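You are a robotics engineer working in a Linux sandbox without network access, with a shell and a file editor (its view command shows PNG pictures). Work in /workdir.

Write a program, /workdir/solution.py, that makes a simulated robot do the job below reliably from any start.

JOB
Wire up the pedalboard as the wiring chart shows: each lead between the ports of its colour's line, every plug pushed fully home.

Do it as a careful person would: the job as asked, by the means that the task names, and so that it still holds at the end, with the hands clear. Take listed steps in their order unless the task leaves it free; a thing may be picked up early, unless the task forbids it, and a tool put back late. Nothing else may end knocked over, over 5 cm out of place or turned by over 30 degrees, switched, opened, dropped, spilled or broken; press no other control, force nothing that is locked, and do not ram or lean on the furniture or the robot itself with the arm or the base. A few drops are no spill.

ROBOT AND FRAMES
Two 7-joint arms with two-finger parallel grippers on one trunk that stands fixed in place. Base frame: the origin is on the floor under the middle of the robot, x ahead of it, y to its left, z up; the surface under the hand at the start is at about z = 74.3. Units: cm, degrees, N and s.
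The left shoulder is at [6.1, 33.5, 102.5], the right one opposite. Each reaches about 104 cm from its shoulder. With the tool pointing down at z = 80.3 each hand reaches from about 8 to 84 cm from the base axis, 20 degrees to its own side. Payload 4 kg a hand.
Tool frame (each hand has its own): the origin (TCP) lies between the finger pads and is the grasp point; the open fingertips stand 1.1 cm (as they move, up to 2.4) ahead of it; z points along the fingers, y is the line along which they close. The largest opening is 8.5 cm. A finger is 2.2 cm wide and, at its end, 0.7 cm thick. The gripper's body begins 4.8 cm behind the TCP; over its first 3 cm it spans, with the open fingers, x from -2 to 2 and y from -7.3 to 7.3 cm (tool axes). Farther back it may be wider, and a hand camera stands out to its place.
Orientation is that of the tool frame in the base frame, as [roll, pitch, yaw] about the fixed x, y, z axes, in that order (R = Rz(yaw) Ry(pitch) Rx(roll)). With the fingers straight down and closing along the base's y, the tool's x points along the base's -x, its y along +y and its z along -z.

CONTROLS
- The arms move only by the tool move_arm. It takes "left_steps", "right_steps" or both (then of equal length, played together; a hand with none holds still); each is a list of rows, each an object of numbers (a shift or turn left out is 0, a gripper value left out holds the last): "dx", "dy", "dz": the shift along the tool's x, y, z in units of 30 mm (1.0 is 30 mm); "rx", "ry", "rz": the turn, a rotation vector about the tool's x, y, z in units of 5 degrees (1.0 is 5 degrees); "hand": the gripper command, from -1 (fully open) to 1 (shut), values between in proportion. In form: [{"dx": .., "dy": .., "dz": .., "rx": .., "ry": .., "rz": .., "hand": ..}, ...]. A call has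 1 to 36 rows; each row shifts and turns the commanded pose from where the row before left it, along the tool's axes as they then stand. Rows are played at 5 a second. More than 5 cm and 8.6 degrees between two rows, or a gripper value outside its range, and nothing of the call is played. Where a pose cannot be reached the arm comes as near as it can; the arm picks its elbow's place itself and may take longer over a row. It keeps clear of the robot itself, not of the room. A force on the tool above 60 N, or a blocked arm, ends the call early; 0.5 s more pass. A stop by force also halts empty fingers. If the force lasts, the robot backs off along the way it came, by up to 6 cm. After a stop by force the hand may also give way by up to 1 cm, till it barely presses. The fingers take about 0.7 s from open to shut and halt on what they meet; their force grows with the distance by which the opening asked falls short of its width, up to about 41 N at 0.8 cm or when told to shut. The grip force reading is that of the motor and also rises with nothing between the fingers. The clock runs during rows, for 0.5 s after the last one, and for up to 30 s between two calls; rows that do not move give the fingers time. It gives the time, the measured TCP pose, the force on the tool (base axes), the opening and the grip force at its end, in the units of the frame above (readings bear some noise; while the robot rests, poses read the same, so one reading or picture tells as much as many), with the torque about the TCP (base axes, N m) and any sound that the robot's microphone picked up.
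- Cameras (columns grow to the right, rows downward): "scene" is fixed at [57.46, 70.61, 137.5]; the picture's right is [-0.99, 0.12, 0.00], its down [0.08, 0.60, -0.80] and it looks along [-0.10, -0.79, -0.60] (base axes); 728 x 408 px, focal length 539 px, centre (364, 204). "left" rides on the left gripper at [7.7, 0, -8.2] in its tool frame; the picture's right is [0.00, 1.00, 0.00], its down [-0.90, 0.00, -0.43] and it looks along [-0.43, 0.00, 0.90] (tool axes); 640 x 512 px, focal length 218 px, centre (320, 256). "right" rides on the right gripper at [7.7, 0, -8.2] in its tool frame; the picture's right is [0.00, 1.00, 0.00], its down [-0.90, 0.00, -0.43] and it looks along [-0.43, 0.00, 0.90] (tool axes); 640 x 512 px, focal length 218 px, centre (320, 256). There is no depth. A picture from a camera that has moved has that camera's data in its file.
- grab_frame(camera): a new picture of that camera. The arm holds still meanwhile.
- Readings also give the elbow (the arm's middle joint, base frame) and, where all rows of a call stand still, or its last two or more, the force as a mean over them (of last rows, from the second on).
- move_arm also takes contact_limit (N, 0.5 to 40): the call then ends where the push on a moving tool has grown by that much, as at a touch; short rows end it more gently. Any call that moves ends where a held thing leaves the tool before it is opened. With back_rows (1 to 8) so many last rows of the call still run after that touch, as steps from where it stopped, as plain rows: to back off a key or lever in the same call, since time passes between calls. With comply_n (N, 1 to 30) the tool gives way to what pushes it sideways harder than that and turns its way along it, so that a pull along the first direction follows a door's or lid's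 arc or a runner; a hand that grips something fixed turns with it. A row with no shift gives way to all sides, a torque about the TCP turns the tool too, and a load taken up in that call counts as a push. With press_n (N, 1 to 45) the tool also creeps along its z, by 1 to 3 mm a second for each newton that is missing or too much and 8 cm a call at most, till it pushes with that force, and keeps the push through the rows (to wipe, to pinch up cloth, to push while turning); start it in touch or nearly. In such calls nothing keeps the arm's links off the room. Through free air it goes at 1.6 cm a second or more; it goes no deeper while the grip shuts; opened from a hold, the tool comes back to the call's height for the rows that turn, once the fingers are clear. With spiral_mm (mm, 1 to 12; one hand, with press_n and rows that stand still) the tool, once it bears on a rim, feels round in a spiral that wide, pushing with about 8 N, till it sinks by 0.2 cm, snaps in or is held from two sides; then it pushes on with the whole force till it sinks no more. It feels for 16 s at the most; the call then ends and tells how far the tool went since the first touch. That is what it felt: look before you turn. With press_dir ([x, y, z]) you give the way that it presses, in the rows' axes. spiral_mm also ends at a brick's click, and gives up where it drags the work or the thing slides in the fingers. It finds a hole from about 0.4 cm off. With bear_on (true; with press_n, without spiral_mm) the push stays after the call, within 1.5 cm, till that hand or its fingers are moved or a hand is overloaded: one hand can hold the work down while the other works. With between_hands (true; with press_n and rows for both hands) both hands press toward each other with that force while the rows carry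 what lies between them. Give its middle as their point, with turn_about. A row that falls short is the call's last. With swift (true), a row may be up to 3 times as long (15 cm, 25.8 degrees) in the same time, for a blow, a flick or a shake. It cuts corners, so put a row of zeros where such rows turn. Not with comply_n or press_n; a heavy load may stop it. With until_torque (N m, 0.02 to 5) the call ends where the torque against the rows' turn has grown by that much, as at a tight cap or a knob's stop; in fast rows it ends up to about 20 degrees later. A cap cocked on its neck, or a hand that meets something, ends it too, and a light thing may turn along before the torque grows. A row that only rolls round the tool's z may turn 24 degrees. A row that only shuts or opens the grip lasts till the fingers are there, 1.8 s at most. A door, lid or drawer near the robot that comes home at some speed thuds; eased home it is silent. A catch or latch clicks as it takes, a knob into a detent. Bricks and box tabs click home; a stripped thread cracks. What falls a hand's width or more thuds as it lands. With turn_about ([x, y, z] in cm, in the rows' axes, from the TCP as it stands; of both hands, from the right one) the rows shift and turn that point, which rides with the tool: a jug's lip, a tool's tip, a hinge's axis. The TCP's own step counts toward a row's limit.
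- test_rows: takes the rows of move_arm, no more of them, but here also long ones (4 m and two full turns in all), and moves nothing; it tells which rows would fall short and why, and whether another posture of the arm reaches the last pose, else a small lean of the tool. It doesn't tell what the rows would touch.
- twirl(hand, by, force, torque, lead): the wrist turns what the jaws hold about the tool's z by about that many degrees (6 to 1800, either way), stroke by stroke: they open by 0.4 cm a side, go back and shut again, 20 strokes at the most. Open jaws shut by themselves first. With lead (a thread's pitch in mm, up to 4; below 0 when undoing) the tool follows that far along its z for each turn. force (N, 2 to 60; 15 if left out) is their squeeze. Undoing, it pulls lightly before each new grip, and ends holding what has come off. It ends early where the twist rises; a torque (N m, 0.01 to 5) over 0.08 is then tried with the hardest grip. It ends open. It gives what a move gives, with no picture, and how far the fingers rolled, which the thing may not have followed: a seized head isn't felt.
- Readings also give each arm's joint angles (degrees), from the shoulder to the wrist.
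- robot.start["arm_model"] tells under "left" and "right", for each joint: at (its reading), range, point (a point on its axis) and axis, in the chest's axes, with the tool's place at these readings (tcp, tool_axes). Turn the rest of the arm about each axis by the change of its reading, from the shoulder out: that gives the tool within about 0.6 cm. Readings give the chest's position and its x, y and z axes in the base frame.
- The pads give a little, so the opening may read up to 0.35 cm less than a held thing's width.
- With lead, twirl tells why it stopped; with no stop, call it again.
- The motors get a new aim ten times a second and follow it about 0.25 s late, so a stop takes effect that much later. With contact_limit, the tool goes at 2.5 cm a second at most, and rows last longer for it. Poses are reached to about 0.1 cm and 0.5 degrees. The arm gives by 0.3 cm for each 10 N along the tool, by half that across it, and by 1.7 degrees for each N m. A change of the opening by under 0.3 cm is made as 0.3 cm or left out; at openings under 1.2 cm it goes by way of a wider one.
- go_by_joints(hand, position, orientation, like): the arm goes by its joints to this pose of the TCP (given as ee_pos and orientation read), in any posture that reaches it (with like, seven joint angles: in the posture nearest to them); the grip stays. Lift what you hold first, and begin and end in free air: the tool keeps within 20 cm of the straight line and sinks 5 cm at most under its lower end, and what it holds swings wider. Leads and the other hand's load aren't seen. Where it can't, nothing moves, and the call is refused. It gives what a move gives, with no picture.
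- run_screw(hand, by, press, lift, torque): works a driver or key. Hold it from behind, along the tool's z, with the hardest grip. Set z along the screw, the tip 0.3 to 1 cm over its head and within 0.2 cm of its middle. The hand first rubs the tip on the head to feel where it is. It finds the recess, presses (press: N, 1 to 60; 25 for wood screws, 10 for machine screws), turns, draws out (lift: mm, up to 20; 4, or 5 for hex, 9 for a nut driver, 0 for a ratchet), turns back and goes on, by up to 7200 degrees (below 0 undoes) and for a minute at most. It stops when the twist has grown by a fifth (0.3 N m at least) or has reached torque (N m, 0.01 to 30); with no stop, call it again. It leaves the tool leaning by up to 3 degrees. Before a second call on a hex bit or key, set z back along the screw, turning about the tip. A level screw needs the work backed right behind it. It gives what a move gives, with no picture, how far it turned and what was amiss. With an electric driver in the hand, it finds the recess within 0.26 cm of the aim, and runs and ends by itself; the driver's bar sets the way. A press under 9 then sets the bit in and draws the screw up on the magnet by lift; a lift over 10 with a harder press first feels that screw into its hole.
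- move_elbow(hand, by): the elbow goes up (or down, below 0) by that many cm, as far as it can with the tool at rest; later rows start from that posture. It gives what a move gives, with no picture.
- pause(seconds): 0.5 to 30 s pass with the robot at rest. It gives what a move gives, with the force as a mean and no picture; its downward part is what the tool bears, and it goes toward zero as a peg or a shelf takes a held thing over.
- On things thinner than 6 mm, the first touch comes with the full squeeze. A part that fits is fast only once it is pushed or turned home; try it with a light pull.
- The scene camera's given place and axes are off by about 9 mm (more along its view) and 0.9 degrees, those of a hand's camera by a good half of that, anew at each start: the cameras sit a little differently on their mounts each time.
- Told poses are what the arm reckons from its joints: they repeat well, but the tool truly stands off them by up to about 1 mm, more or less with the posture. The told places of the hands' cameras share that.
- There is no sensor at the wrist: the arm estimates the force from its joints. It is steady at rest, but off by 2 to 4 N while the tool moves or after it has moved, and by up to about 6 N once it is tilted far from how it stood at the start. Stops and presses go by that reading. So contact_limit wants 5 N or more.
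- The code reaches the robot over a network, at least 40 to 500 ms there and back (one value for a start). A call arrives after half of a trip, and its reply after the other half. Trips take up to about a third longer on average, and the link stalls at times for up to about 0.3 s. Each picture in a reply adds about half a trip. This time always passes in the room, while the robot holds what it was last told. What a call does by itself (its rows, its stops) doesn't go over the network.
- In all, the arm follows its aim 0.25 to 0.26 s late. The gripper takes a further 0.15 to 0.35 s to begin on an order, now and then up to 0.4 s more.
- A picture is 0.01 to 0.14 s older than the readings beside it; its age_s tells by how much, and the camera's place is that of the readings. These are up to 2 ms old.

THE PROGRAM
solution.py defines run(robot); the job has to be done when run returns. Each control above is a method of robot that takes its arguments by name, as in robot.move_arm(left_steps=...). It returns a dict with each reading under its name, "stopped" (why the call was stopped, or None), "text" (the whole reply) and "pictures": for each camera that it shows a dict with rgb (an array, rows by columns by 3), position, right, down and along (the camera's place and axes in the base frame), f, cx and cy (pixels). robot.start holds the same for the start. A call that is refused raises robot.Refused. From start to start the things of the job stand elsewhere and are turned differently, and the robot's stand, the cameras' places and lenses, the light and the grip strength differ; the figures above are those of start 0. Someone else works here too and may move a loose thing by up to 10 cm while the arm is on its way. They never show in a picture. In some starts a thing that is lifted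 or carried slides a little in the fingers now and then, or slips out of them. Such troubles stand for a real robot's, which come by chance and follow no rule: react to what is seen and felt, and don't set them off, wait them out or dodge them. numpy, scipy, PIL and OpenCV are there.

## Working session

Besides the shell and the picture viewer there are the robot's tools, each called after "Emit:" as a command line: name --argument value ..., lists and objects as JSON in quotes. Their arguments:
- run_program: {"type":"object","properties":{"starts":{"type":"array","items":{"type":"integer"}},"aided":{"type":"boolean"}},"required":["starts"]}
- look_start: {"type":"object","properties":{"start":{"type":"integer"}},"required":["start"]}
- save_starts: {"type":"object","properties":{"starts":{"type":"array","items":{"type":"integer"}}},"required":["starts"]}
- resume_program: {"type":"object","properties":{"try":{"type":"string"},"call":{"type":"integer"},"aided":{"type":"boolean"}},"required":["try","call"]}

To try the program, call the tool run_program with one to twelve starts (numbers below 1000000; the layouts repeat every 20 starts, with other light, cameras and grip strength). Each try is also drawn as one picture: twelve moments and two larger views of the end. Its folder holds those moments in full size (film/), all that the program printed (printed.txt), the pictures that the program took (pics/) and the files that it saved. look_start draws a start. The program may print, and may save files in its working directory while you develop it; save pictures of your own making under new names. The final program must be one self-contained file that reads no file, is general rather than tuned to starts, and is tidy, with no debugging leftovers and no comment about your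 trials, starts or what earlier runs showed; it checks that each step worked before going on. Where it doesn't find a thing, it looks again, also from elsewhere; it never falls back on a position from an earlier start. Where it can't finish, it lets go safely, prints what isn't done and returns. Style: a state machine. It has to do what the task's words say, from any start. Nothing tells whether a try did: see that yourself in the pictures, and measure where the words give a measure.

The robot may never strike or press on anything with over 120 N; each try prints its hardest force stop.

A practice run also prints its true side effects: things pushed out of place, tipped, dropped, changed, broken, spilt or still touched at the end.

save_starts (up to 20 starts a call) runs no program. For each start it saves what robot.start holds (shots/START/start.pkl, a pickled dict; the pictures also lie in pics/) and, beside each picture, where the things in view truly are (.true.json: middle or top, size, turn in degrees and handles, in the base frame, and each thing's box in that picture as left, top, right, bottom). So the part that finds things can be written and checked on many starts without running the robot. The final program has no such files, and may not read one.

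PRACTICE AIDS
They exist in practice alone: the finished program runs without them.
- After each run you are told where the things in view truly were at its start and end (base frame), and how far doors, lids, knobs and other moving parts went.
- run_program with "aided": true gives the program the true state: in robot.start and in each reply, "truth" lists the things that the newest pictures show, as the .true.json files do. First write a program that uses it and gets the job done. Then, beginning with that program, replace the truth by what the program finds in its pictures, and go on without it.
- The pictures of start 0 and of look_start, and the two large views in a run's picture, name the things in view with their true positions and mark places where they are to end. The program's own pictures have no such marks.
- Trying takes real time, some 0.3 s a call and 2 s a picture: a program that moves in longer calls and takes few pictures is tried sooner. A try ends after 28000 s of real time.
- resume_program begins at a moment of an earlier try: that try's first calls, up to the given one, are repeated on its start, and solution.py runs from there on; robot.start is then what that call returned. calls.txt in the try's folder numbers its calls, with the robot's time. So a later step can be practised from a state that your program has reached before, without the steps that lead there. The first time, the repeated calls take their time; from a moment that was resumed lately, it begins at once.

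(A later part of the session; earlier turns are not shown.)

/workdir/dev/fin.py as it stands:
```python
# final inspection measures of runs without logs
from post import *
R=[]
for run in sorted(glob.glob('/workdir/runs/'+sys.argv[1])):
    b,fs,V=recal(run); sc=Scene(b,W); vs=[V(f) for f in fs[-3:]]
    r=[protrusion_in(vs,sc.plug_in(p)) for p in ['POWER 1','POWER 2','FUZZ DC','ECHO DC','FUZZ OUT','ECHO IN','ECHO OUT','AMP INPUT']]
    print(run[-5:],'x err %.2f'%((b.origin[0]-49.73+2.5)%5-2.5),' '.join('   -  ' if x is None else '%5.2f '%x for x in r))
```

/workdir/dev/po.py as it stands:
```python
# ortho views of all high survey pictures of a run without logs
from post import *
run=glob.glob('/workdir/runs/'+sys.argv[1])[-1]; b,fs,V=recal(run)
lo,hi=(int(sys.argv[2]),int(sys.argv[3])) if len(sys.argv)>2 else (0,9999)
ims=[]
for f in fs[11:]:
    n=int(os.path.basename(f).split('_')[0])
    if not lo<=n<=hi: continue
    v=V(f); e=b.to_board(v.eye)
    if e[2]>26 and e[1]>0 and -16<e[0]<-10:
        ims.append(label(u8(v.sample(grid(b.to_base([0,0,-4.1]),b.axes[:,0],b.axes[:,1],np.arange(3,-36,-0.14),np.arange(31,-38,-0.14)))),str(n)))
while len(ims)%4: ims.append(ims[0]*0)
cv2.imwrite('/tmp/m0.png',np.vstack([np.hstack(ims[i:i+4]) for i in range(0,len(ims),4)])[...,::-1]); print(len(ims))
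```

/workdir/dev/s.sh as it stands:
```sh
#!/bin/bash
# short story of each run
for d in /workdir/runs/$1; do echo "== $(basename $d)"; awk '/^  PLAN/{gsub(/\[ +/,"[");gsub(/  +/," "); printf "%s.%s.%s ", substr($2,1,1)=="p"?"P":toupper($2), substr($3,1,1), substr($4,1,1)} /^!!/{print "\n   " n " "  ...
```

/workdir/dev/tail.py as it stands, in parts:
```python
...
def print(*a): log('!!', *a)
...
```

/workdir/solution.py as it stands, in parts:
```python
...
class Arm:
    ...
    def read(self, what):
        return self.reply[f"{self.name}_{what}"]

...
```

```bash
cd /workdir/dev; python fin.py '036*'; python po.py '036*46706' 0 400; python - <<'EOF'
import cv2
im=cv2.imread('/tmp/m0.png'); cv2.imwrite('/tmp/m0.png',cv2.resize(im,None,fx=0.75,fy=0.75,interpolation=cv2.INTER_AREA))
EOF
cd ..; for r in runs/0[23]*; do s=${r##*start}; if [ $((s%20)) = 6 ] && [ -f $r/log.txt ]; then dev/s.sh "${r#runs/}" | grep -v "^$" | grep -v SEATS | cut -c1-160; fi; done
```

```text
40100 x err 0.04  0.01  -0.03   0.02  -0.04  -0.02  -0.04  -0.09  -0.07 
41201 x err 0.03 -0.02  -0.01  -0.04  -0.04  -0.06  -0.06  -0.07  -0.08 
42302 x err 0.06 -0.07  -0.11  -0.06  -0.10  -0.10  -0.08  -0.16  -0.11 
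43403 x err 0.05 -0.03  -0.05  -0.02  -0.06  -0.06  -0.08  -0.08  -0.09 
44504 x err 0.08 -0.01  -0.01   0.04  -0.04  -0.06  -0.04  -0.06  -0.07 
45605 x err 0.03 -0.02  -0.06  -0.02  -0.04  -0.06  -0.06  -0.07  -0.09 
46706 x err 0.05 -0.02  -0.04  -0.02  -0.02  -0.06  -0.04  -0.07  -0.08 
47807 x err 0.04 -0.03  -0.08  -0.04  -0.06  -0.06  -0.10  -0.09  -0.14 
48908 x err 0.02  0.01  -0.06   0.06  -0.06  -0.06  -0.04  -0.08  -0.07 
49009 x err -0.01 -0.02  -0.07   0.04  -0.06  -0.06  -0.04  -0.07  -0.07 
12
== 020_start5006
RELAY.l.g 
   48 !! lay_down: the left arm did not arrive: stopped in row 3 (left hand): the held thing left the tool; the commanded pose is now the measured one
TUG.r.g RELAY.l.w TUG.l.g P.r.g 
   140 !! aim: the green lead cannot be taken as it lies
RELAY.r.g P.r.g spiral(188) PRESS(193) RELAY.l.g P.l.g P.r.y P.l.y P.r.w P.l.w P.l.r P.l.r P.r.g spiral(419) 
== 021_start5006
spiral(189) PRESS(194) 
== 022_start5006
PRESS(192) PRESS(212) 
== 023_start5006
spiral(190) spiral(193) spiral(196) 
   
== 024_start5006
spiral(190) spiral(192) 
   
== 025_start5006
spiral(191) 
   
== 027_start7006
RELAY.l.g TUG.l.g RELAY.l.g 
   83 !! Setback in pick: the fingers met something 0.65 cm too high
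RELAY.l.w RELAY.r.g 
   120 !! Setback in pick: the fingers met something 0.42 cm too high
TUG.r.g P.r.g 
   156 !! Setback in pick: the fingers met something 0.77 cm too high
P.l.g 
   174 !! Setback in pick: the fingers met something 1.06 cm too high
RELAY.l.g 
   191 !! Setback in pick: the fingers met something 0.62 cm too high
P.l.g 
   211 !! Setback in line_up: INJECTED slide
RELAY.r.g 
   238 !! Setback in pick: the fingers met something 0.56 cm too high
TUG.r.g P.l.g 
   282 !! Setback in carry: INJECTED drop green at [-12.74  -1.43   4.15]
P.r.g 
   302 !! Setback in aim: the green lead cannot be taken as it lies
RELAY.r.g P.r.g 
   345 !! Setback in carry: INJECTED drop green at [ -6.9  -18.78   5.04]
P.r.g P.r.g P.r.y 
   415 !! Setback in line_up: INJECTED slide
P.l.y 
   449 !! Setback in carry: INJECTED drop yellow at [-24.99 -11.     2.04]
P.r.y P.l.y TUG.l.w 
   520 !! Setback in pick: the fingers have shut to 0.03 cm
TUG.r.w P.r.w P.l.w 
   587 !! Setback in carry: INJECTED drop white at [-4.11 17.3   1.88]
RELAY.l.w P.l.w 
   635 !! Setback in carry: INJECTED drop white at [-4.   17.25  5.03]
TUG.l.w RELAY.l.w P.l.w 
   699 !! Setback in line_up: INJECTED slide
TUG.l.w 
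   730 !! Setback in lay_down: INJECTED drop white at [-15.24  13.1   -0.34]
P.l.w P.l.r P.l.r 
   799 !! Setback in line_up: INJECTED slide
P.l.r 
   828 !! Setback in line_up: INJECTED slide
RELAY.l.r P.l.r 
   876 !! Setback in line_up: INJECTED slide
P.l.r 
   908 !! Setback in carry: INJECTED drop red at [-4.03 21.73  4.94]
RELAY.l.r TUG.l.r P.l.r 
   986 !! Done: every plug is home in its port.
== 032_start9206
RELAY.l.g TUG.l.g RELAY.l.g 
   85 !! Setback in pick: the fingers met something 0.71 cm too high
RELAY.l.w RELAY.r.g 
   122 !! Setback in pick: the fingers met something 0.58 cm too high
TUG.r.g P.r.g 
   157 !! Setback in pick: the fingers met something 0.34 cm too high
P.l.g 
   171 !! Setback in aim: the green lead cannot be taken as it lies
RELAY.l.g P.r.g spiral(218) P.l.g P.r.y P.l.y TUG.l.w P.r.w P.l.w P.l.r P.l.r 
   409 !! Done: every plug is home in its port.
```

View /tmp/m0.png

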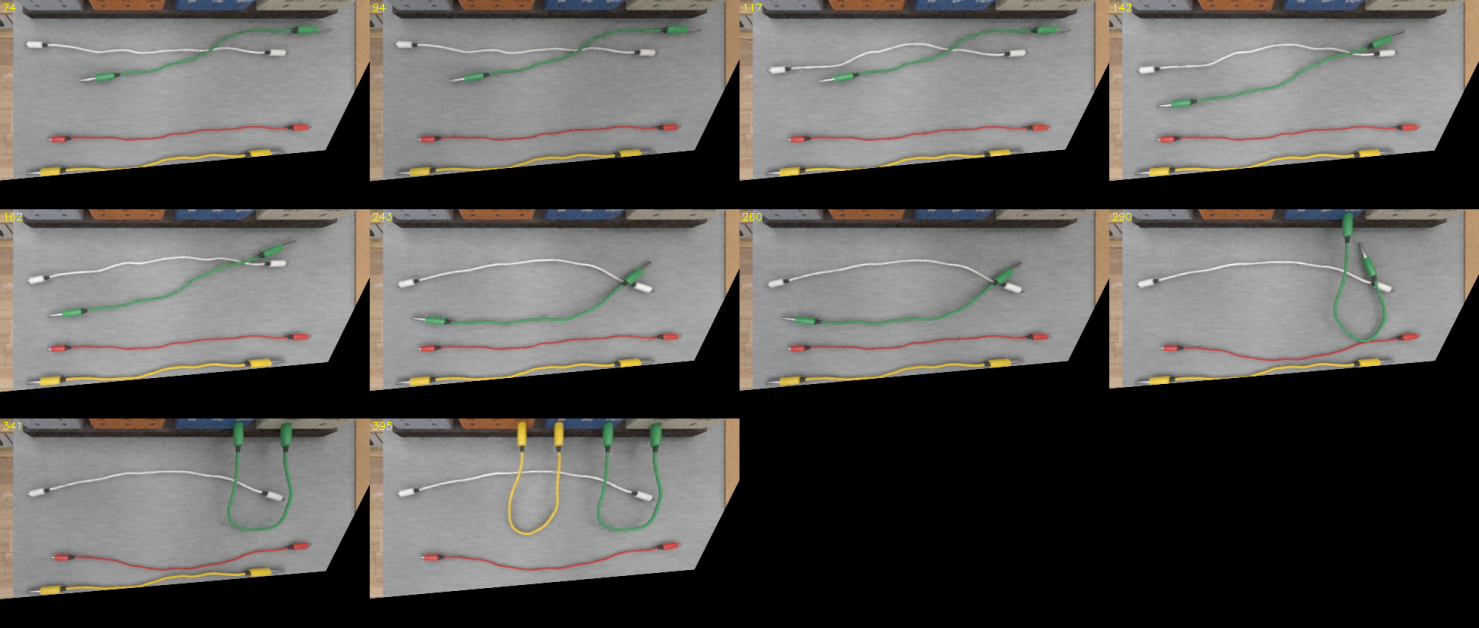

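Emit:
run_program --starts '[50110,51211,52312,53413,54514,55615,56716,57817,58918,59019]' --aided false

```text
start 50110: the program ran to its end; ended at 531 s after 246 calls; force stops 0; side effects: none; picture: runs/037_start50110/film.png
truly, at the start (base frame, cm): yellow patch lead middle [35.3, 10.7, 74.3]; yellow plug middle [35.3, 31.1, 74.6], turned 8.0 degrees; yellow plug middle [35.6, -9.7, 74.6], turned 21.0 degrees; green patch lead middle [46.6, 12.1, 74.3]; green plug middle [45.6, 32.5, 74.6], turned 14.0 degrees; green plug middle [47.7, -8.2, 74.6], turned 10.0 degrees; red power lead middle [42.6, 2.7, 74.3]; red plug middle [43.5, 25.1, 74.6], turned 70.0 degrees; red plug middle [42.1, -19.7, 74.6], turned 9.0 degrees; white power lead middle [52.4, 5.4, 74.3]; white plug middle [53.4, 27.7, 74.6], turned 11.0 degrees; white plug middle [51.6, -17.0, 74.6], turned 5.0 degrees
truly, at the end (base frame, cm): yellow patch lead middle [47.7, 9.8, 76.7]; yellow plug middle [59.1, 12.0, 78.5], turned -106.0 degrees; yellow plug middle [59.1, 6.0, 78.5], turned -14.0 degrees; green patch lead middle [47.6, -5.4, 76.6]; green plug middle [59.1, -2.0, 78.5], turned 91.0 degrees; green plug middle [59.1, -9.8, 78.5], turned 86.0 degrees; red power lead middle [47.2, 23.3, 76.2]; red plug middle [58.6, 30.7, 78.5], turned 90.0 degrees; red plug middle [58.6, 16.0, 78.5], turned 89.0 degrees; white power lead middle [48.4, 14.4, 76.1]; white plug middle [58.6, 26.3, 78.5], turned 90.0 degrees; white plug middle [58.6, 2.0, 78.5], turned 69.0 degrees; blue duster middle [53.3, -53.1, 76.4], its own corners [[57.3, -51.2, 74.4], [50.9, -43.4, 74.4], [59.6, -52.8, 76.7], [49.5, -64.9, 74.4]], 22% lying open; cleaner bottle middle [38.5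, -73.4, 79.4], turned -90.0 degrees; polish bottle middle [47.0, -73.4, 79.4], turned -90.0 degrees; fret oil bottle middle [55.5, -73.4, 79.4], turned -90.0 degrees
Done: every plug is home in its port.

start 51211: the program ran to its end; ended at 511 s after 227 calls; force stops 0; side effects: none; picture: runs/037_start51211/film.png
truly, at the start (base frame, cm): yellow patch lead middle [35.2, 5.8, 74.3]; yellow plug middle [33.6, 26.1, 74.6], turned 12.0 degrees; yellow plug middle [37.1, -14.5, 74.6], turned 25.0 degrees; green patch lead middle [46.1, 9.2, 74.3]; green plug middle [46.3, 29.6, 74.6], turned 11.0 degrees; green plug middle [46.1, -11.2, 74.6], turned 7.0 degrees; red power lead middle [41.6, 6.7, 74.3]; red plug middle [42.8, 29.0, 74.6], turned 70.0 degrees; red plug middle [40.8, -15.7, 74.6], turned 8.0 degrees; white power lead middle [50.7, 1.7, 74.3]; white plug middle [52.1, 24.0, 74.6], turned 10.0 degrees; white plug middle [49.7, -20.6, 74.6], turned 4.0 degrees
truly, at the end (base frame, cm): yellow patch lead middle [48.2, 11.1, 76.5]; yellow plug middle [59.1, 12.0, 78.5], turned 90.0 degrees; yellow plug middle [59.0, 6.0, 78.5], turned 88.0 degrees; green patch lead middle [47.6, -5.3, 76.6]; green plug middle [59.1, -2.0, 78.5], turned 93.0 degrees; green plug middle [59.1, -9.8, 78.5], turned 60.0 degrees; red power lead middle [47.2, 23.3, 76.1]; red plug middle [58.6, 30.7, 78.5], turned 94.0 degrees; red plug middle [58.6, 16.0, 78.5], turned -85.0 degrees; white power lead middle [48.3, 13.9, 76.2]; white plug middle [58.6, 26.3, 78.5], turned 118.0 degrees; white plug middle [58.6, 2.0, 78.5], turned -86.0 degrees; blue duster middle [53.3, -53.1, 76.4], its own corners [[57.3, -51.2, 74.4], [50.9, -43.4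, 74.4], [59.6, -52.8, 76.7], [49.5, -64.9, 74.4]], 22% lying open; cleaner bottle middle [38.5, -73.4, 79.4], turned -90.0 degrees; polish bottle middle [47.0, -73.4, 79.4], turned -90.0 degrees; fret oil bottle middle [55.5, -73.4, 79.4], turned -90.0 degrees
Done: every plug is home in its port.

start 52312: the program ran to its end; ended at 539 s after 246 calls; force stops 0; side effects: none; picture: runs/037_start52312/film.png
truly, at the start (base frame, cm): yellow patch lead middle [31.2, 2.4, 74.3]; yellow plug middle [29.8, 22.8, 74.6], turned 12.0 degrees; yellow plug middle [33.0, -17.9, 74.6], turned 25.0 degrees; green patch lead middle [41.7, -0.7, 74.3]; green plug middle [41.0, 19.7, 74.6], turned 13.0 degrees; green plug middle [42.7, -21.1, 74.6], turned 9.0 degrees; red power lead middle [36.5, 4.9, 74.3]; red plug middle [35.6, 27.2, 74.6], turned 75.0 degrees; red plug middle [37.8, -17.5, 74.6], turned 14.0 degrees; white power lead middle [44.6, 5.7, 74.3]; white plug middle [43.4, 28.0, 74.6], turned 17.0 degrees; white plug middle [46.2, -16.7, 74.6], turned 11.0 degrees; wiring chart middle [82.2, 8.3, 91.1], turned -107.0 degrees
truly, at the end (base frame, cm): yellow patch lead middle [42.7, 4.8, 76.7]; yellow plug middle [54.1, 7.0, 78.5], turned -174.0 degrees; yellow plug middle [54.1, 1.0, 78.5], turned -75.0 degrees; green patch lead middle [42.6, -10.3, 76.8]; green plug middle [54.1, -7.0, 78.5], turned 105.0 degrees; green plug middle [54.1, -14.8, 78.5], turned -105.0 degrees; red power lead middle [42.3, 18.5, 76.1]; red plug middle [53.6, 25.7, 78.5], turned -135.0 degrees; red plug middle [53.6, 11.0, 78.5], turned 16.0 degrees; white power lead middle [43.4, 9.7, 76.1]; white plug middle [53.6, 21.3, 78.5], turned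 -20.0 degrees; white plug middle [53.6, -3.0, 78.5], turned -93.0 degrees; blue duster middle [48.4, -58.1, 76.4], its own corners [[52.3, -56.2, 74.4], [45.9, -48.4, 74.4], [54.6, -57.8, 76.7], [44.6, -69.9, 74.4]], 22% lying open; polish bottle middle [42.0, -78.4, 79.4], turned -90.0 degrees; cleaner bottle middle [33.5, -78.4, 79.4], turned -90.0 degrees; fret oil bottle middle [50.5, -78.4, 79.4], turned -90.0 degrees
Done: every plug is home in its port.

start 53413: the program ran to its end; ended at 542 s after 253 calls; force stops 0; side effects: none; picture: runs/037_start53413/film.png
truly, at the start (base frame, cm): yellow patch lead middle [48.1, 1.5, 74.3]; yellow plug middle [48.3, 21.9, 74.6], turned 7.0 degrees; yellow plug middle [48.2, -18.9, 74.6], turned 20.0 degrees; green patch lead middle [56.9, 0.9, 74.3]; green plug middle [56.2, 21.3, 74.6], turned 13.0 degrees; green plug middle [57.7, -19.5, 74.6], turned 9.0 degrees; red power lead middle [51.0, 7.8, 74.3]; red plug middle [50.5, 30.2, 74.6], turned 73.0 degrees; red plug middle [51.8, -14.6, 74.6], turned 12.0 degrees; white power lead middle [63.7, 4.6, 74.3]; white plug middle [61.3, 26.8, 74.6], turned 20.0 degrees; white plug middle [66.3, -17.7, 74.6], turned 14.0 degrees
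truly, at the end (base frame, cm): yellow patch lead middle [57.7, 9.8, 76.7]; yellow plug middle [69.1, 12.0, 78.5], turned 138.0 degrees; yellow plug middle [69.1, 6.0, 78.5], turned -79.0 degrees; green patch lead middle [57.6, -5.3, 76.7]; green plug middle [69.1, -2.0, 78.5], turned 89.0 degrees; green plug middle [69.1, -9.8, 78.5], turned 66.0 degrees; red power lead middle [57.2, 23.4, 76.1]; red plug middle [68.6, 30.7, 78.5], turned 93.0 degrees; red plug middle [68.6, 16.0, 78.5], turned 25.0 degrees; white power lead middle [58.4, 14.5, 76.1]; white plug middle [68.6, 26.3, 78.5], turned 93.0 degrees; white plug middle [68.6, 2.0, 78.5], turned 87.0 degrees; cleaner bottle middle [48.5, -73.4, 79.4], turned -90.0 degrees; polish bottle middle [57.0, -73.4, 79.4], turned -90.0 degrees; blue duster middle [63.4, -53.1, 76.4], its own corners [[67.3, -51.2, 74.4], [60.9, -43.4, 74.4], [69.6, -52.8, 76.7], [59.6, -64.9, 74.4]], 22% lying open; fret oil bottle middle [65.5, -73.4, 79.4], turned -90.0 degrees
Setback in survey: the left arm did not arrive: it fell short
Done: every plug is home in its port.

start 54514: the program ran to its end; ended at 499 s after 238 calls; force stops 0; side effects: none; picture: runs/037_start54514/film.png
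truly, at the start (base frame, cm): yellow patch lead middle [26.0, -3.0, 74.3]; yellow plug middle [24.2, 17.3, 74.6], turned 13.0 degrees; yellow plug middle [28.2, -23.3, 74.6], turned 26.0 degrees; green patch lead middle [38.2, -2.7, 74.3]; green plug middle [38.7, 17.7, 74.6], turned 10.0 degrees; green plug middle [37.8, -23.0, 74.6], turned 6.0 degrees; red power lead middle [34.2, -1.9, 74.3]; red plug middle [35.3, 20.5, 74.6], turned 70.0 degrees; red plug middle [33.3, -24.3, 74.6], turned 8.0 degrees; white power lead middle [42.7, -6.1, 74.3]; white plug middle [42.0, 16.2, 74.6], turned 16.0 degrees; white plug middle [43.7, -28.5, 74.6], turned 10.0 degrees; wiring chart middle [73.8, -2.2, 91.1], turned -84.0 degrees; blue duster middle [43.4, -63.1, 76.4], its own corners [[47.3, -61.2, 74.4], [40.9, -53.4, 74.4], [49.6, -62.8, 76.7], [39.6, -74.9, 74.4]], 22% lying open
truly, at the end (base frame, cm): yellow patch lead middle [37.7, -0.2, 76.7]; yellow plug middle [49.1, 2.0, 78.5], turned -177.0 degrees; yellow plug middle [49.1, -4.0, 78.5], turned 82.0 degrees; green patch lead middle [37.6, -15.3, 76.6]; green plug middle [49.1, -12.0, 78.5], turned 92.0 degrees; green plug middle [49.1, -19.8, 78.5], turned -4.0 degrees; red power lead middle [37.3, 13.7, 76.3]; red plug middle [48.6, 20.7, 78.5], turned 88.0 degrees; red plug middle [48.6, 6.0, 78.5], turned 52.0 degrees; white power lead middle [38.5, 4.7, 76.1]; white plug middle [48.6, 16.3, 78.5], turned -89.0 degrees; white plug middle [48.6, -8.0, 78.5], turned -71.0 degrees; blue duster middle [43.4, -63.1, 76.4], its own corners [[47.3, -61.2, 74.4], [40.9, -53.4, 74.4], [49.6, -62.8, 76.7], [39.6, -74.9, 74.4]], 22% lying open; polish bottle middle [37.0, -83.4, 79.4], turned -90.0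 degrees; cleaner bottle middle [28.5, -83.4, 79.4], turned -90.0 degrees
Done: every plug is home in its port.

start 55615: the program ran to its end; ended at 779 s after 378 calls; force stops 0; side effects: none; picture: runs/037_start55615/film.png
truly, at the start (base frame, cm): yellow patch lead middle [35.0, -14.5, 74.4]; yellow plug middle [39.4, 5.5, 74.7], turned 80.0 degrees; yellow plug middle [31.1, -34.5, 74.6], turned -8.0 degrees; green patch lead middle [47.1, -4.0, 74.5]; green plug middle [46.7, 16.5, 74.6], turned -167.0 degrees; green plug middle [46.9, -24.4, 74.6], turned 2.0 degrees; red power lead middle [38.6, -6.2, 74.3]; red plug middle [38.5, 16.2, 74.6], turned 175.0 degrees; red plug middle [39.1, -28.5, 74.6], turned 10.0 degrees; white power lead middle [49.4, -14.1, 74.3]; white plug middle [44.0, 7.6, 74.6], turned 24.0 degrees; white plug middle [55.0, -35.7, 74.6], turned 23.0 degrees
truly, at the end (base frame, cm): yellow patch lead middle [47.7, -5.3, 76.6]; yellow plug middle [59.1, -3.0, 78.5], turned -108.0 degrees; yellow plug middle [59.1, -9.0, 78.5], turned -66.0 degrees; green patch lead middle [47.6, -20.4, 76.6]; green plug middle [59.1, -17.0, 78.5], turned 91.0 degrees; green plug middle [59.1, -24.8, 78.5], turned 73.0 degrees; red power lead middle [47.3, 8.5, 76.1]; red plug middle [58.6, 15.7, 78.5], turned -129.0 degrees; red plug middle [58.6, 1.0, 78.5], turned 62.0 degrees; white power lead middle [48.4, -0.9, 76.1]; white plug middle [58.6, 11.3, 78.5], turned 91.0 degrees; white plug middle [58.6, -13.0, 78.4], turned -15.0 degrees; blue duster middle [53.4, -68.1, 76.4], its own corners [[57.3, -66.2, 74.4], [50.9, -58.4, 74.4], [59.6, -67.8, 76.7], [49.6, -79.9, 74.4]], 22% lying open; cleaner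 bottle middle [38.5, -88.4, 79.4], turned -90.0 degrees; fret oil bottle middle [55.5, -88.4, 79.4], turned -90.0 degrees
Setback in pick: the fingers met something 0.53 cm too high
Setback in aim: the green lead cannot be taken as it lies
Setback in pick: the fingers met something 0.63 cm too high
Setback in pick: the fingers met something 0.70 cm too high
Setback in aim: the green lead cannot be taken as it lies
Setback in aim: the yellow lead cannot be taken as it lies
Done: every plug is home in its port.

start 56716: the program ran to its end; ended at 752 s after 363 calls; force stops 0; side effects: none; picture: runs/037_start56716/film.png
truly, at the start (base frame, cm): yellow patch lead middle [38.5, 5.5, 74.3]; yellow plug middle [38.3, 25.9, 74.6], turned 9.0 degrees; yellow plug middle [39.0, -14.9, 74.6], turned 22.0 degrees; green patch lead middle [51.7, 10.7, 74.5]; green plug middle [56.0, 30.6, 74.6], turned -11.0 degrees; green plug middle [47.7, -9.3, 74.6], turned 170.0 degrees; red power lead middle [42.9, 3.0, 74.3]; red plug middle [43.0, 25.4, 74.6], turned 73.0 degrees; red plug middle [43.0, -19.3, 74.6], turned 11.0 degrees; white power lead middle [53.4, 2.1, 74.3]; white plug middle [50.3, 24.3, 74.6], turned 50.0 degrees; white plug middle [56.8, -20.0, 74.6], turned 17.0 degrees
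truly, at the end (base frame, cm): yellow patch lead middle [47.7, 9.8, 76.7]; yellow plug middle [59.1, 12.0, 78.5], turned -127.0 degrees; yellow plug middle [59.1, 6.0, 78.5], turned -73.0 degrees; green patch lead middle [47.6, -6.3, 77.3]; green plug middle [59.1, -2.0, 78.5], turned 66.0 degrees; green plug middle [59.1, -9.8, 78.5], turned 91.0 degrees; red power lead middle [47.2, 23.2, 76.2]; red plug middle [58.6, 30.7, 78.5], turned 90.0 degrees; red plug middle [58.6, 16.0, 78.5], turned 86.0 degrees; white power lead middle [48.4, 14.6, 76.0]; white plug middle [58.6, 26.3, 78.5], turned -160.0 degrees; white plug middle [58.6, 2.0, 78.4], turned 31.0 degrees; blue duster middle [53.4, -53.1, 76.4], its own corners [[57.3, -51.2, 74.4], [50.9, -43.4, 74.4], [59.6, -52.8, 76.7], [49.6, -64.9, 74.4]], 22% lying open; cleaner bottle middle [38.5, -73.4, 79.4], turned -90.0 degrees; polish bottle middle [47.0, -73.4, 79.4], turned -90.0 degrees; fret oil bottle middle [55.5, -73.4, 79.4], turned -90.0 degrees
Setback in pick: the fingers met something 0.37 cm too high
Setback in pick: the fingers met something 0.31 cm too high
Done: every plug is home in its port.

start 57817: the program ran to its end; ended at 657 s after 270 calls; force stops 0; side effects: none; picture: runs/037_start57817/film.png
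truly, at the start (base frame, cm): yellow patch lead middle [42.6, -9.0, 74.3]; yellow plug middle [43.8, 11.4, 74.6], turned 5.0 degrees; yellow plug middle [41.8, -29.4, 74.6], turned 18.0 degrees; green patch lead middle [56.8, -8.2, 74.5]; green plug middle [57.0, 12.2, 74.6], turned 179.0 degrees; green plug middle [55.7, -28.4, 74.6], turned 14.0 degrees; red power lead middle [57.5, -10.6, 74.3]; red plug middle [65.4, 10.2, 74.6], turned 9.0 degrees; red plug middle [51.1, -32.1, 74.6], turned -18.0 degrees; white power lead middle [61.0, 0.0, 74.3]; white plug middle [62.0, 22.1, 74.6], turned 9.0 degrees; white plug middle [61.0, -22.3, 74.6], turned 9.0 degrees
truly, at the end (base frame, cm): yellow patch lead middle [57.7, -0.3, 76.7]; yellow plug middle [69.1, 2.0, 78.5], turned 91.0 degrees; yellow plug middle [69.1, -4.0, 78.5], turned 89.0 degrees; green patch lead middle [57.6, -15.3, 76.9]; green plug middle [69.1, -12.0, 78.5], turned -89.0 degrees; green plug middle [69.1, -19.8, 78.5], turned -92.0 degrees; red power lead middle [57.2, 13.5, 76.1]; red plug middle [68.6, 20.7, 78.5], turned 174.0 degrees; red plug middle [68.6, 6.0, 78.4], turned -38.0 degrees; white power lead middle [58.4, 4.6, 76.1]; white plug middle [68.6, 16.3, 78.5], turned -91.0 degrees; white plug middle [68.6, -8.0, 78.5], turned 75.0 degrees; blue duster middle [63.3, -63.1, 76.4], its own corners [[67.3, -61.2, 74.4], [60.9, -53.4, 74.4], [69.6, -62.8, 76.7], [59.5, -74.9, 74.4]], 22% lying open; polish bottle middle [57.0, -83.4, 79.4], turned -90.0 degrees
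Done: every plug is home in its port.

start 58918: the program ran to its end; ended at 607 s after 258 calls; force stops 0; side effects: none; picture: runs/037_start58918/film.png
truly, at the start (base frame, cm): yellow patch lead middle [28.0, -5.7, 74.3]; yellow plug middle [28.6, 14.7, 74.6], turned 6.0 degrees; yellow plug middle [27.6, -26.1, 74.6], turned 19.0 degrees; green patch lead middle [42.6, 1.3, 74.3]; green plug middle [41.7, 21.7, 74.6], turned 14.0 degrees; green plug middle [43.7, -19.0, 74.6], turned 10.0 degrees; red power lead middle [36.8, -2.7, 74.3]; red plug middle [33.8, 19.5, 74.6], turned 81.0 degrees; red plug middle [40.2, -24.8, 74.6], turned 19.0 degrees; white power lead middle [48.2, 1.6, 74.3]; white plug middle [47.7, 24.0, 74.6], turned 15.0 degrees; white plug middle [49.0, -20.8, 74.6], turned 9.0 degrees; wiring chart middle [81.4, 1.3, 91.1], turned -81.0 degrees
truly, at the end (base frame, cm): yellow patch lead middle [42.7, 4.8, 76.7]; yellow plug middle [54.1, 7.0, 78.5], turned -149.0 degrees; yellow plug middle [54.1, 1.0, 78.5], turned 54.0 degrees; green patch lead middle [42.6, -10.3, 76.6]; green plug middle [54.1, -7.0, 78.5], turned 93.0 degrees; green plug middle [54.1, -14.8, 78.5], turned 58.0 degrees; red power lead middle [42.2, 18.2, 76.2]; red plug middle [53.6, 25.7, 78.5], turned 90.0 degrees; red plug middle [53.6, 11.0, 78.5], turned 22.0 degrees; white power lead middle [43.4, 9.4, 76.2]; white plug middle [53.6, 21.3, 78.5], turned 90.0 degrees; white plug middle [53.6, -3.0, 78.5], turned -104.0 degrees; blue duster middle [48.4, -58.1, 76.4], its own corners [[52.3, -56.2, 74.4], [45.9, -48.4, 74.4], [54.6, -57.8, 76.7], [44.6, -69.9, 74.4]], 22% lying open; polish bottle middle [42.0, -78.4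, 79.4], turned -90.0 degrees; cleaner bottle middle [33.5, -78.4, 79.4], turned -90.0 degrees; fret oil bottle middle [50.5, -78.4, 79.4], turned -90.0 degrees
Setback in pick: the fingers met something 0.30 cm too high
Done: every plug is home in its port.

start 59019: the program ran to its end; ended at 460 s after 223 calls; force stops 0; side effects: none; picture: runs/037_start59019/film.png
truly, at the start (base frame, cm): yellow patch lead middle [40.6, 5.6, 74.3]; yellow plug middle [41.2, 26.0, 74.6], turned 6.0 degrees; yellow plug middle [40.3, -14.8, 74.6], turned 19.0 degrees; green patch lead middle [53.6, 9.2, 74.3]; green plug middle [53.8, 29.6, 74.6], turned 11.0 degrees; green plug middle [53.5, -11.2, 74.6], turned 7.0 degrees; red power lead middle [47.2, 9.0, 74.3]; red plug middle [50.5, 31.1, 74.6], turned 64.0 degrees; red plug middle [44.1, -13.2, 74.6], turned 3.0 degrees; white power lead middle [57.6, 5.5, 74.3]; white plug middle [58.8, 27.8, 74.6], turned 11.0 degrees; white plug middle [56.7, -16.9, 74.6], turned 5.0 degrees; blue duster middle [58.4, -53.1, 76.4], its own corners [[62.3, -51.2, 74.4], [55.9, -43.4, 74.4], [64.6, -52.8, 76.7], [54.6, -64.9, 74.4]], 22% lying open
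truly, at the end (base frame, cm): yellow patch lead middle [52.7, 9.8, 76.7]; yellow plug middle [64.1, 12.0, 78.5], turned 99.0 degrees; yellow plug middle [64.1, 6.0, 78.5], turned -68.0 degrees; green patch lead middle [52.6, -5.3, 76.6]; green plug middle [64.1, -2.0, 78.5], turned 91.0 degrees; green plug middle [64.1, -9.8, 78.5], turned 74.0 degrees; red power lead middle [52.2, 23.4, 76.1]; red plug middle [63.6, 30.7, 78.5], turned 91.0 degrees; red plug middle [63.6, 16.0, 78.5], turned -54.0 degrees; white power lead middle [53.4, 14.4, 76.1]; white plug middle [63.6, 26.3, 78.5], turned 92.0 degrees; white plug middle [63.6, 2.0, 78.5], turned -50.0 degrees; cleaner bottle middle [43.5, -73.4, 79.4], turned -90.0 degrees; blue duster middle [58.4, -53.1, 76.4], its own corners [[62.3, -51.2, 74.4], [55.9, -43.4, 74.4], [64.6, -52.8, 76.7], [54.6, -64.9, 74.4]], 22% lying open; polish bottle middle [52.0, -73.4, 79.4], turned -90.0 degrees; fret oil bottle middle [60.5, -73.4, 79.4], turned -90.0 degrees
Done: every plug is home in its port.
```

```bash
cd /workdir; cmp solution.py /tmp/final_v3.py && echo same; wc solution.py; python -c "import ast;ast.parse(open('solution.py').read());print('ok')"; grep -nE "open\(|truth|pickle|imwrite|np\.save|np\.load" solution.py; ls runs | tail -12; cd dev; timeout 500 python fin.py '037*'
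```

```text
same
 1606  9469 80218 solution.py
ok
036_start48908
036_start49009
037_start50110
037_start51211
037_start52312
037_start53413
037_start54514
037_start55615
037_start56716
037_start57817
037_start58918
037_start59019
50110 x err 0.01 -0.05  -0.07  -0.02  -0.04  -0.04  -0.04  -0.05  -0.05 
51211 x err -0.03  0.02  -0.04   0.02  -0.02  -0.06  -0.00  -0.07  -0.06 
52312 x err 0.07 -0.03  -0.08  -0.02  -0.08  -0.04  -0.06  -0.08  -0.09 
53413 x err 0.02 -0.00   0.01   0.02  -0.04  -0.06  -0.06  -0.12  -0.09 
54514 x err -0.00 -0.01  -0.08   0.02  -0.08  -0.06  -0.08  -0.10  -0.10 
55615 x err -0.01 -0.04  -0.07  -0.02  -0.02  -0.06  -0.08  -0.07  -0.09 
56716 x err 0.04 -0.06  -0.08  -0.04  -0.06  -0.08  -0.10  -0.12  -0.12 
57817 x err -0.00 -0.02  -0.08   0.08  -0.06  -0.04  -0.04  -0.08  -0.09 
58918 x err 0.03 -0.02  -0.07  -0.02  -0.10  -0.06  -0.08  -0.11  -0.11 
59019 x err -0.01 -0.04  -0.06  -0.04  -0.10  -0.08  -0.10  -0.11  -0.11 
```

View /workdir/runs/037_start59019/film.png

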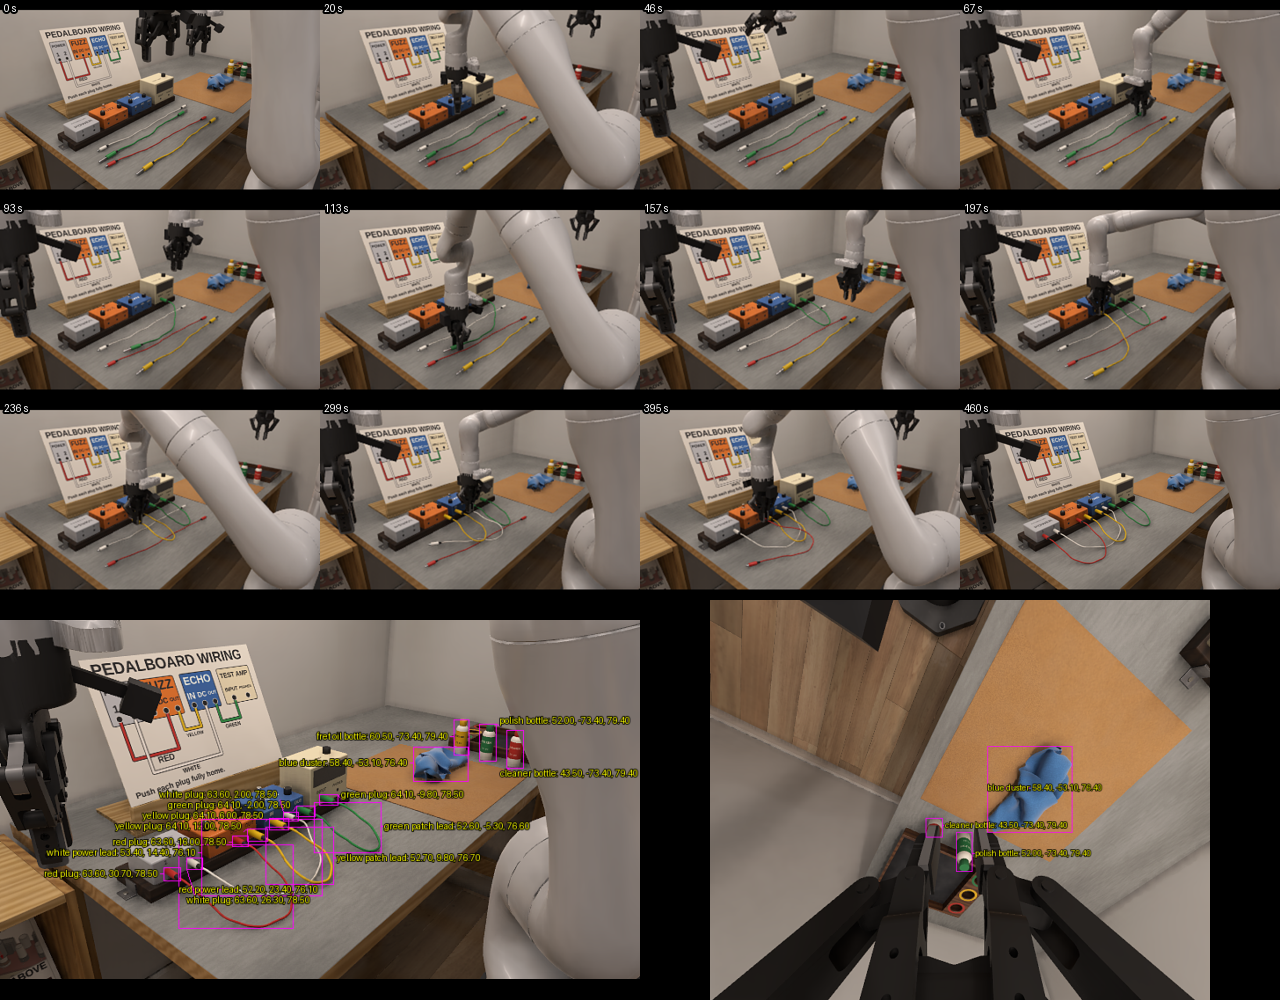

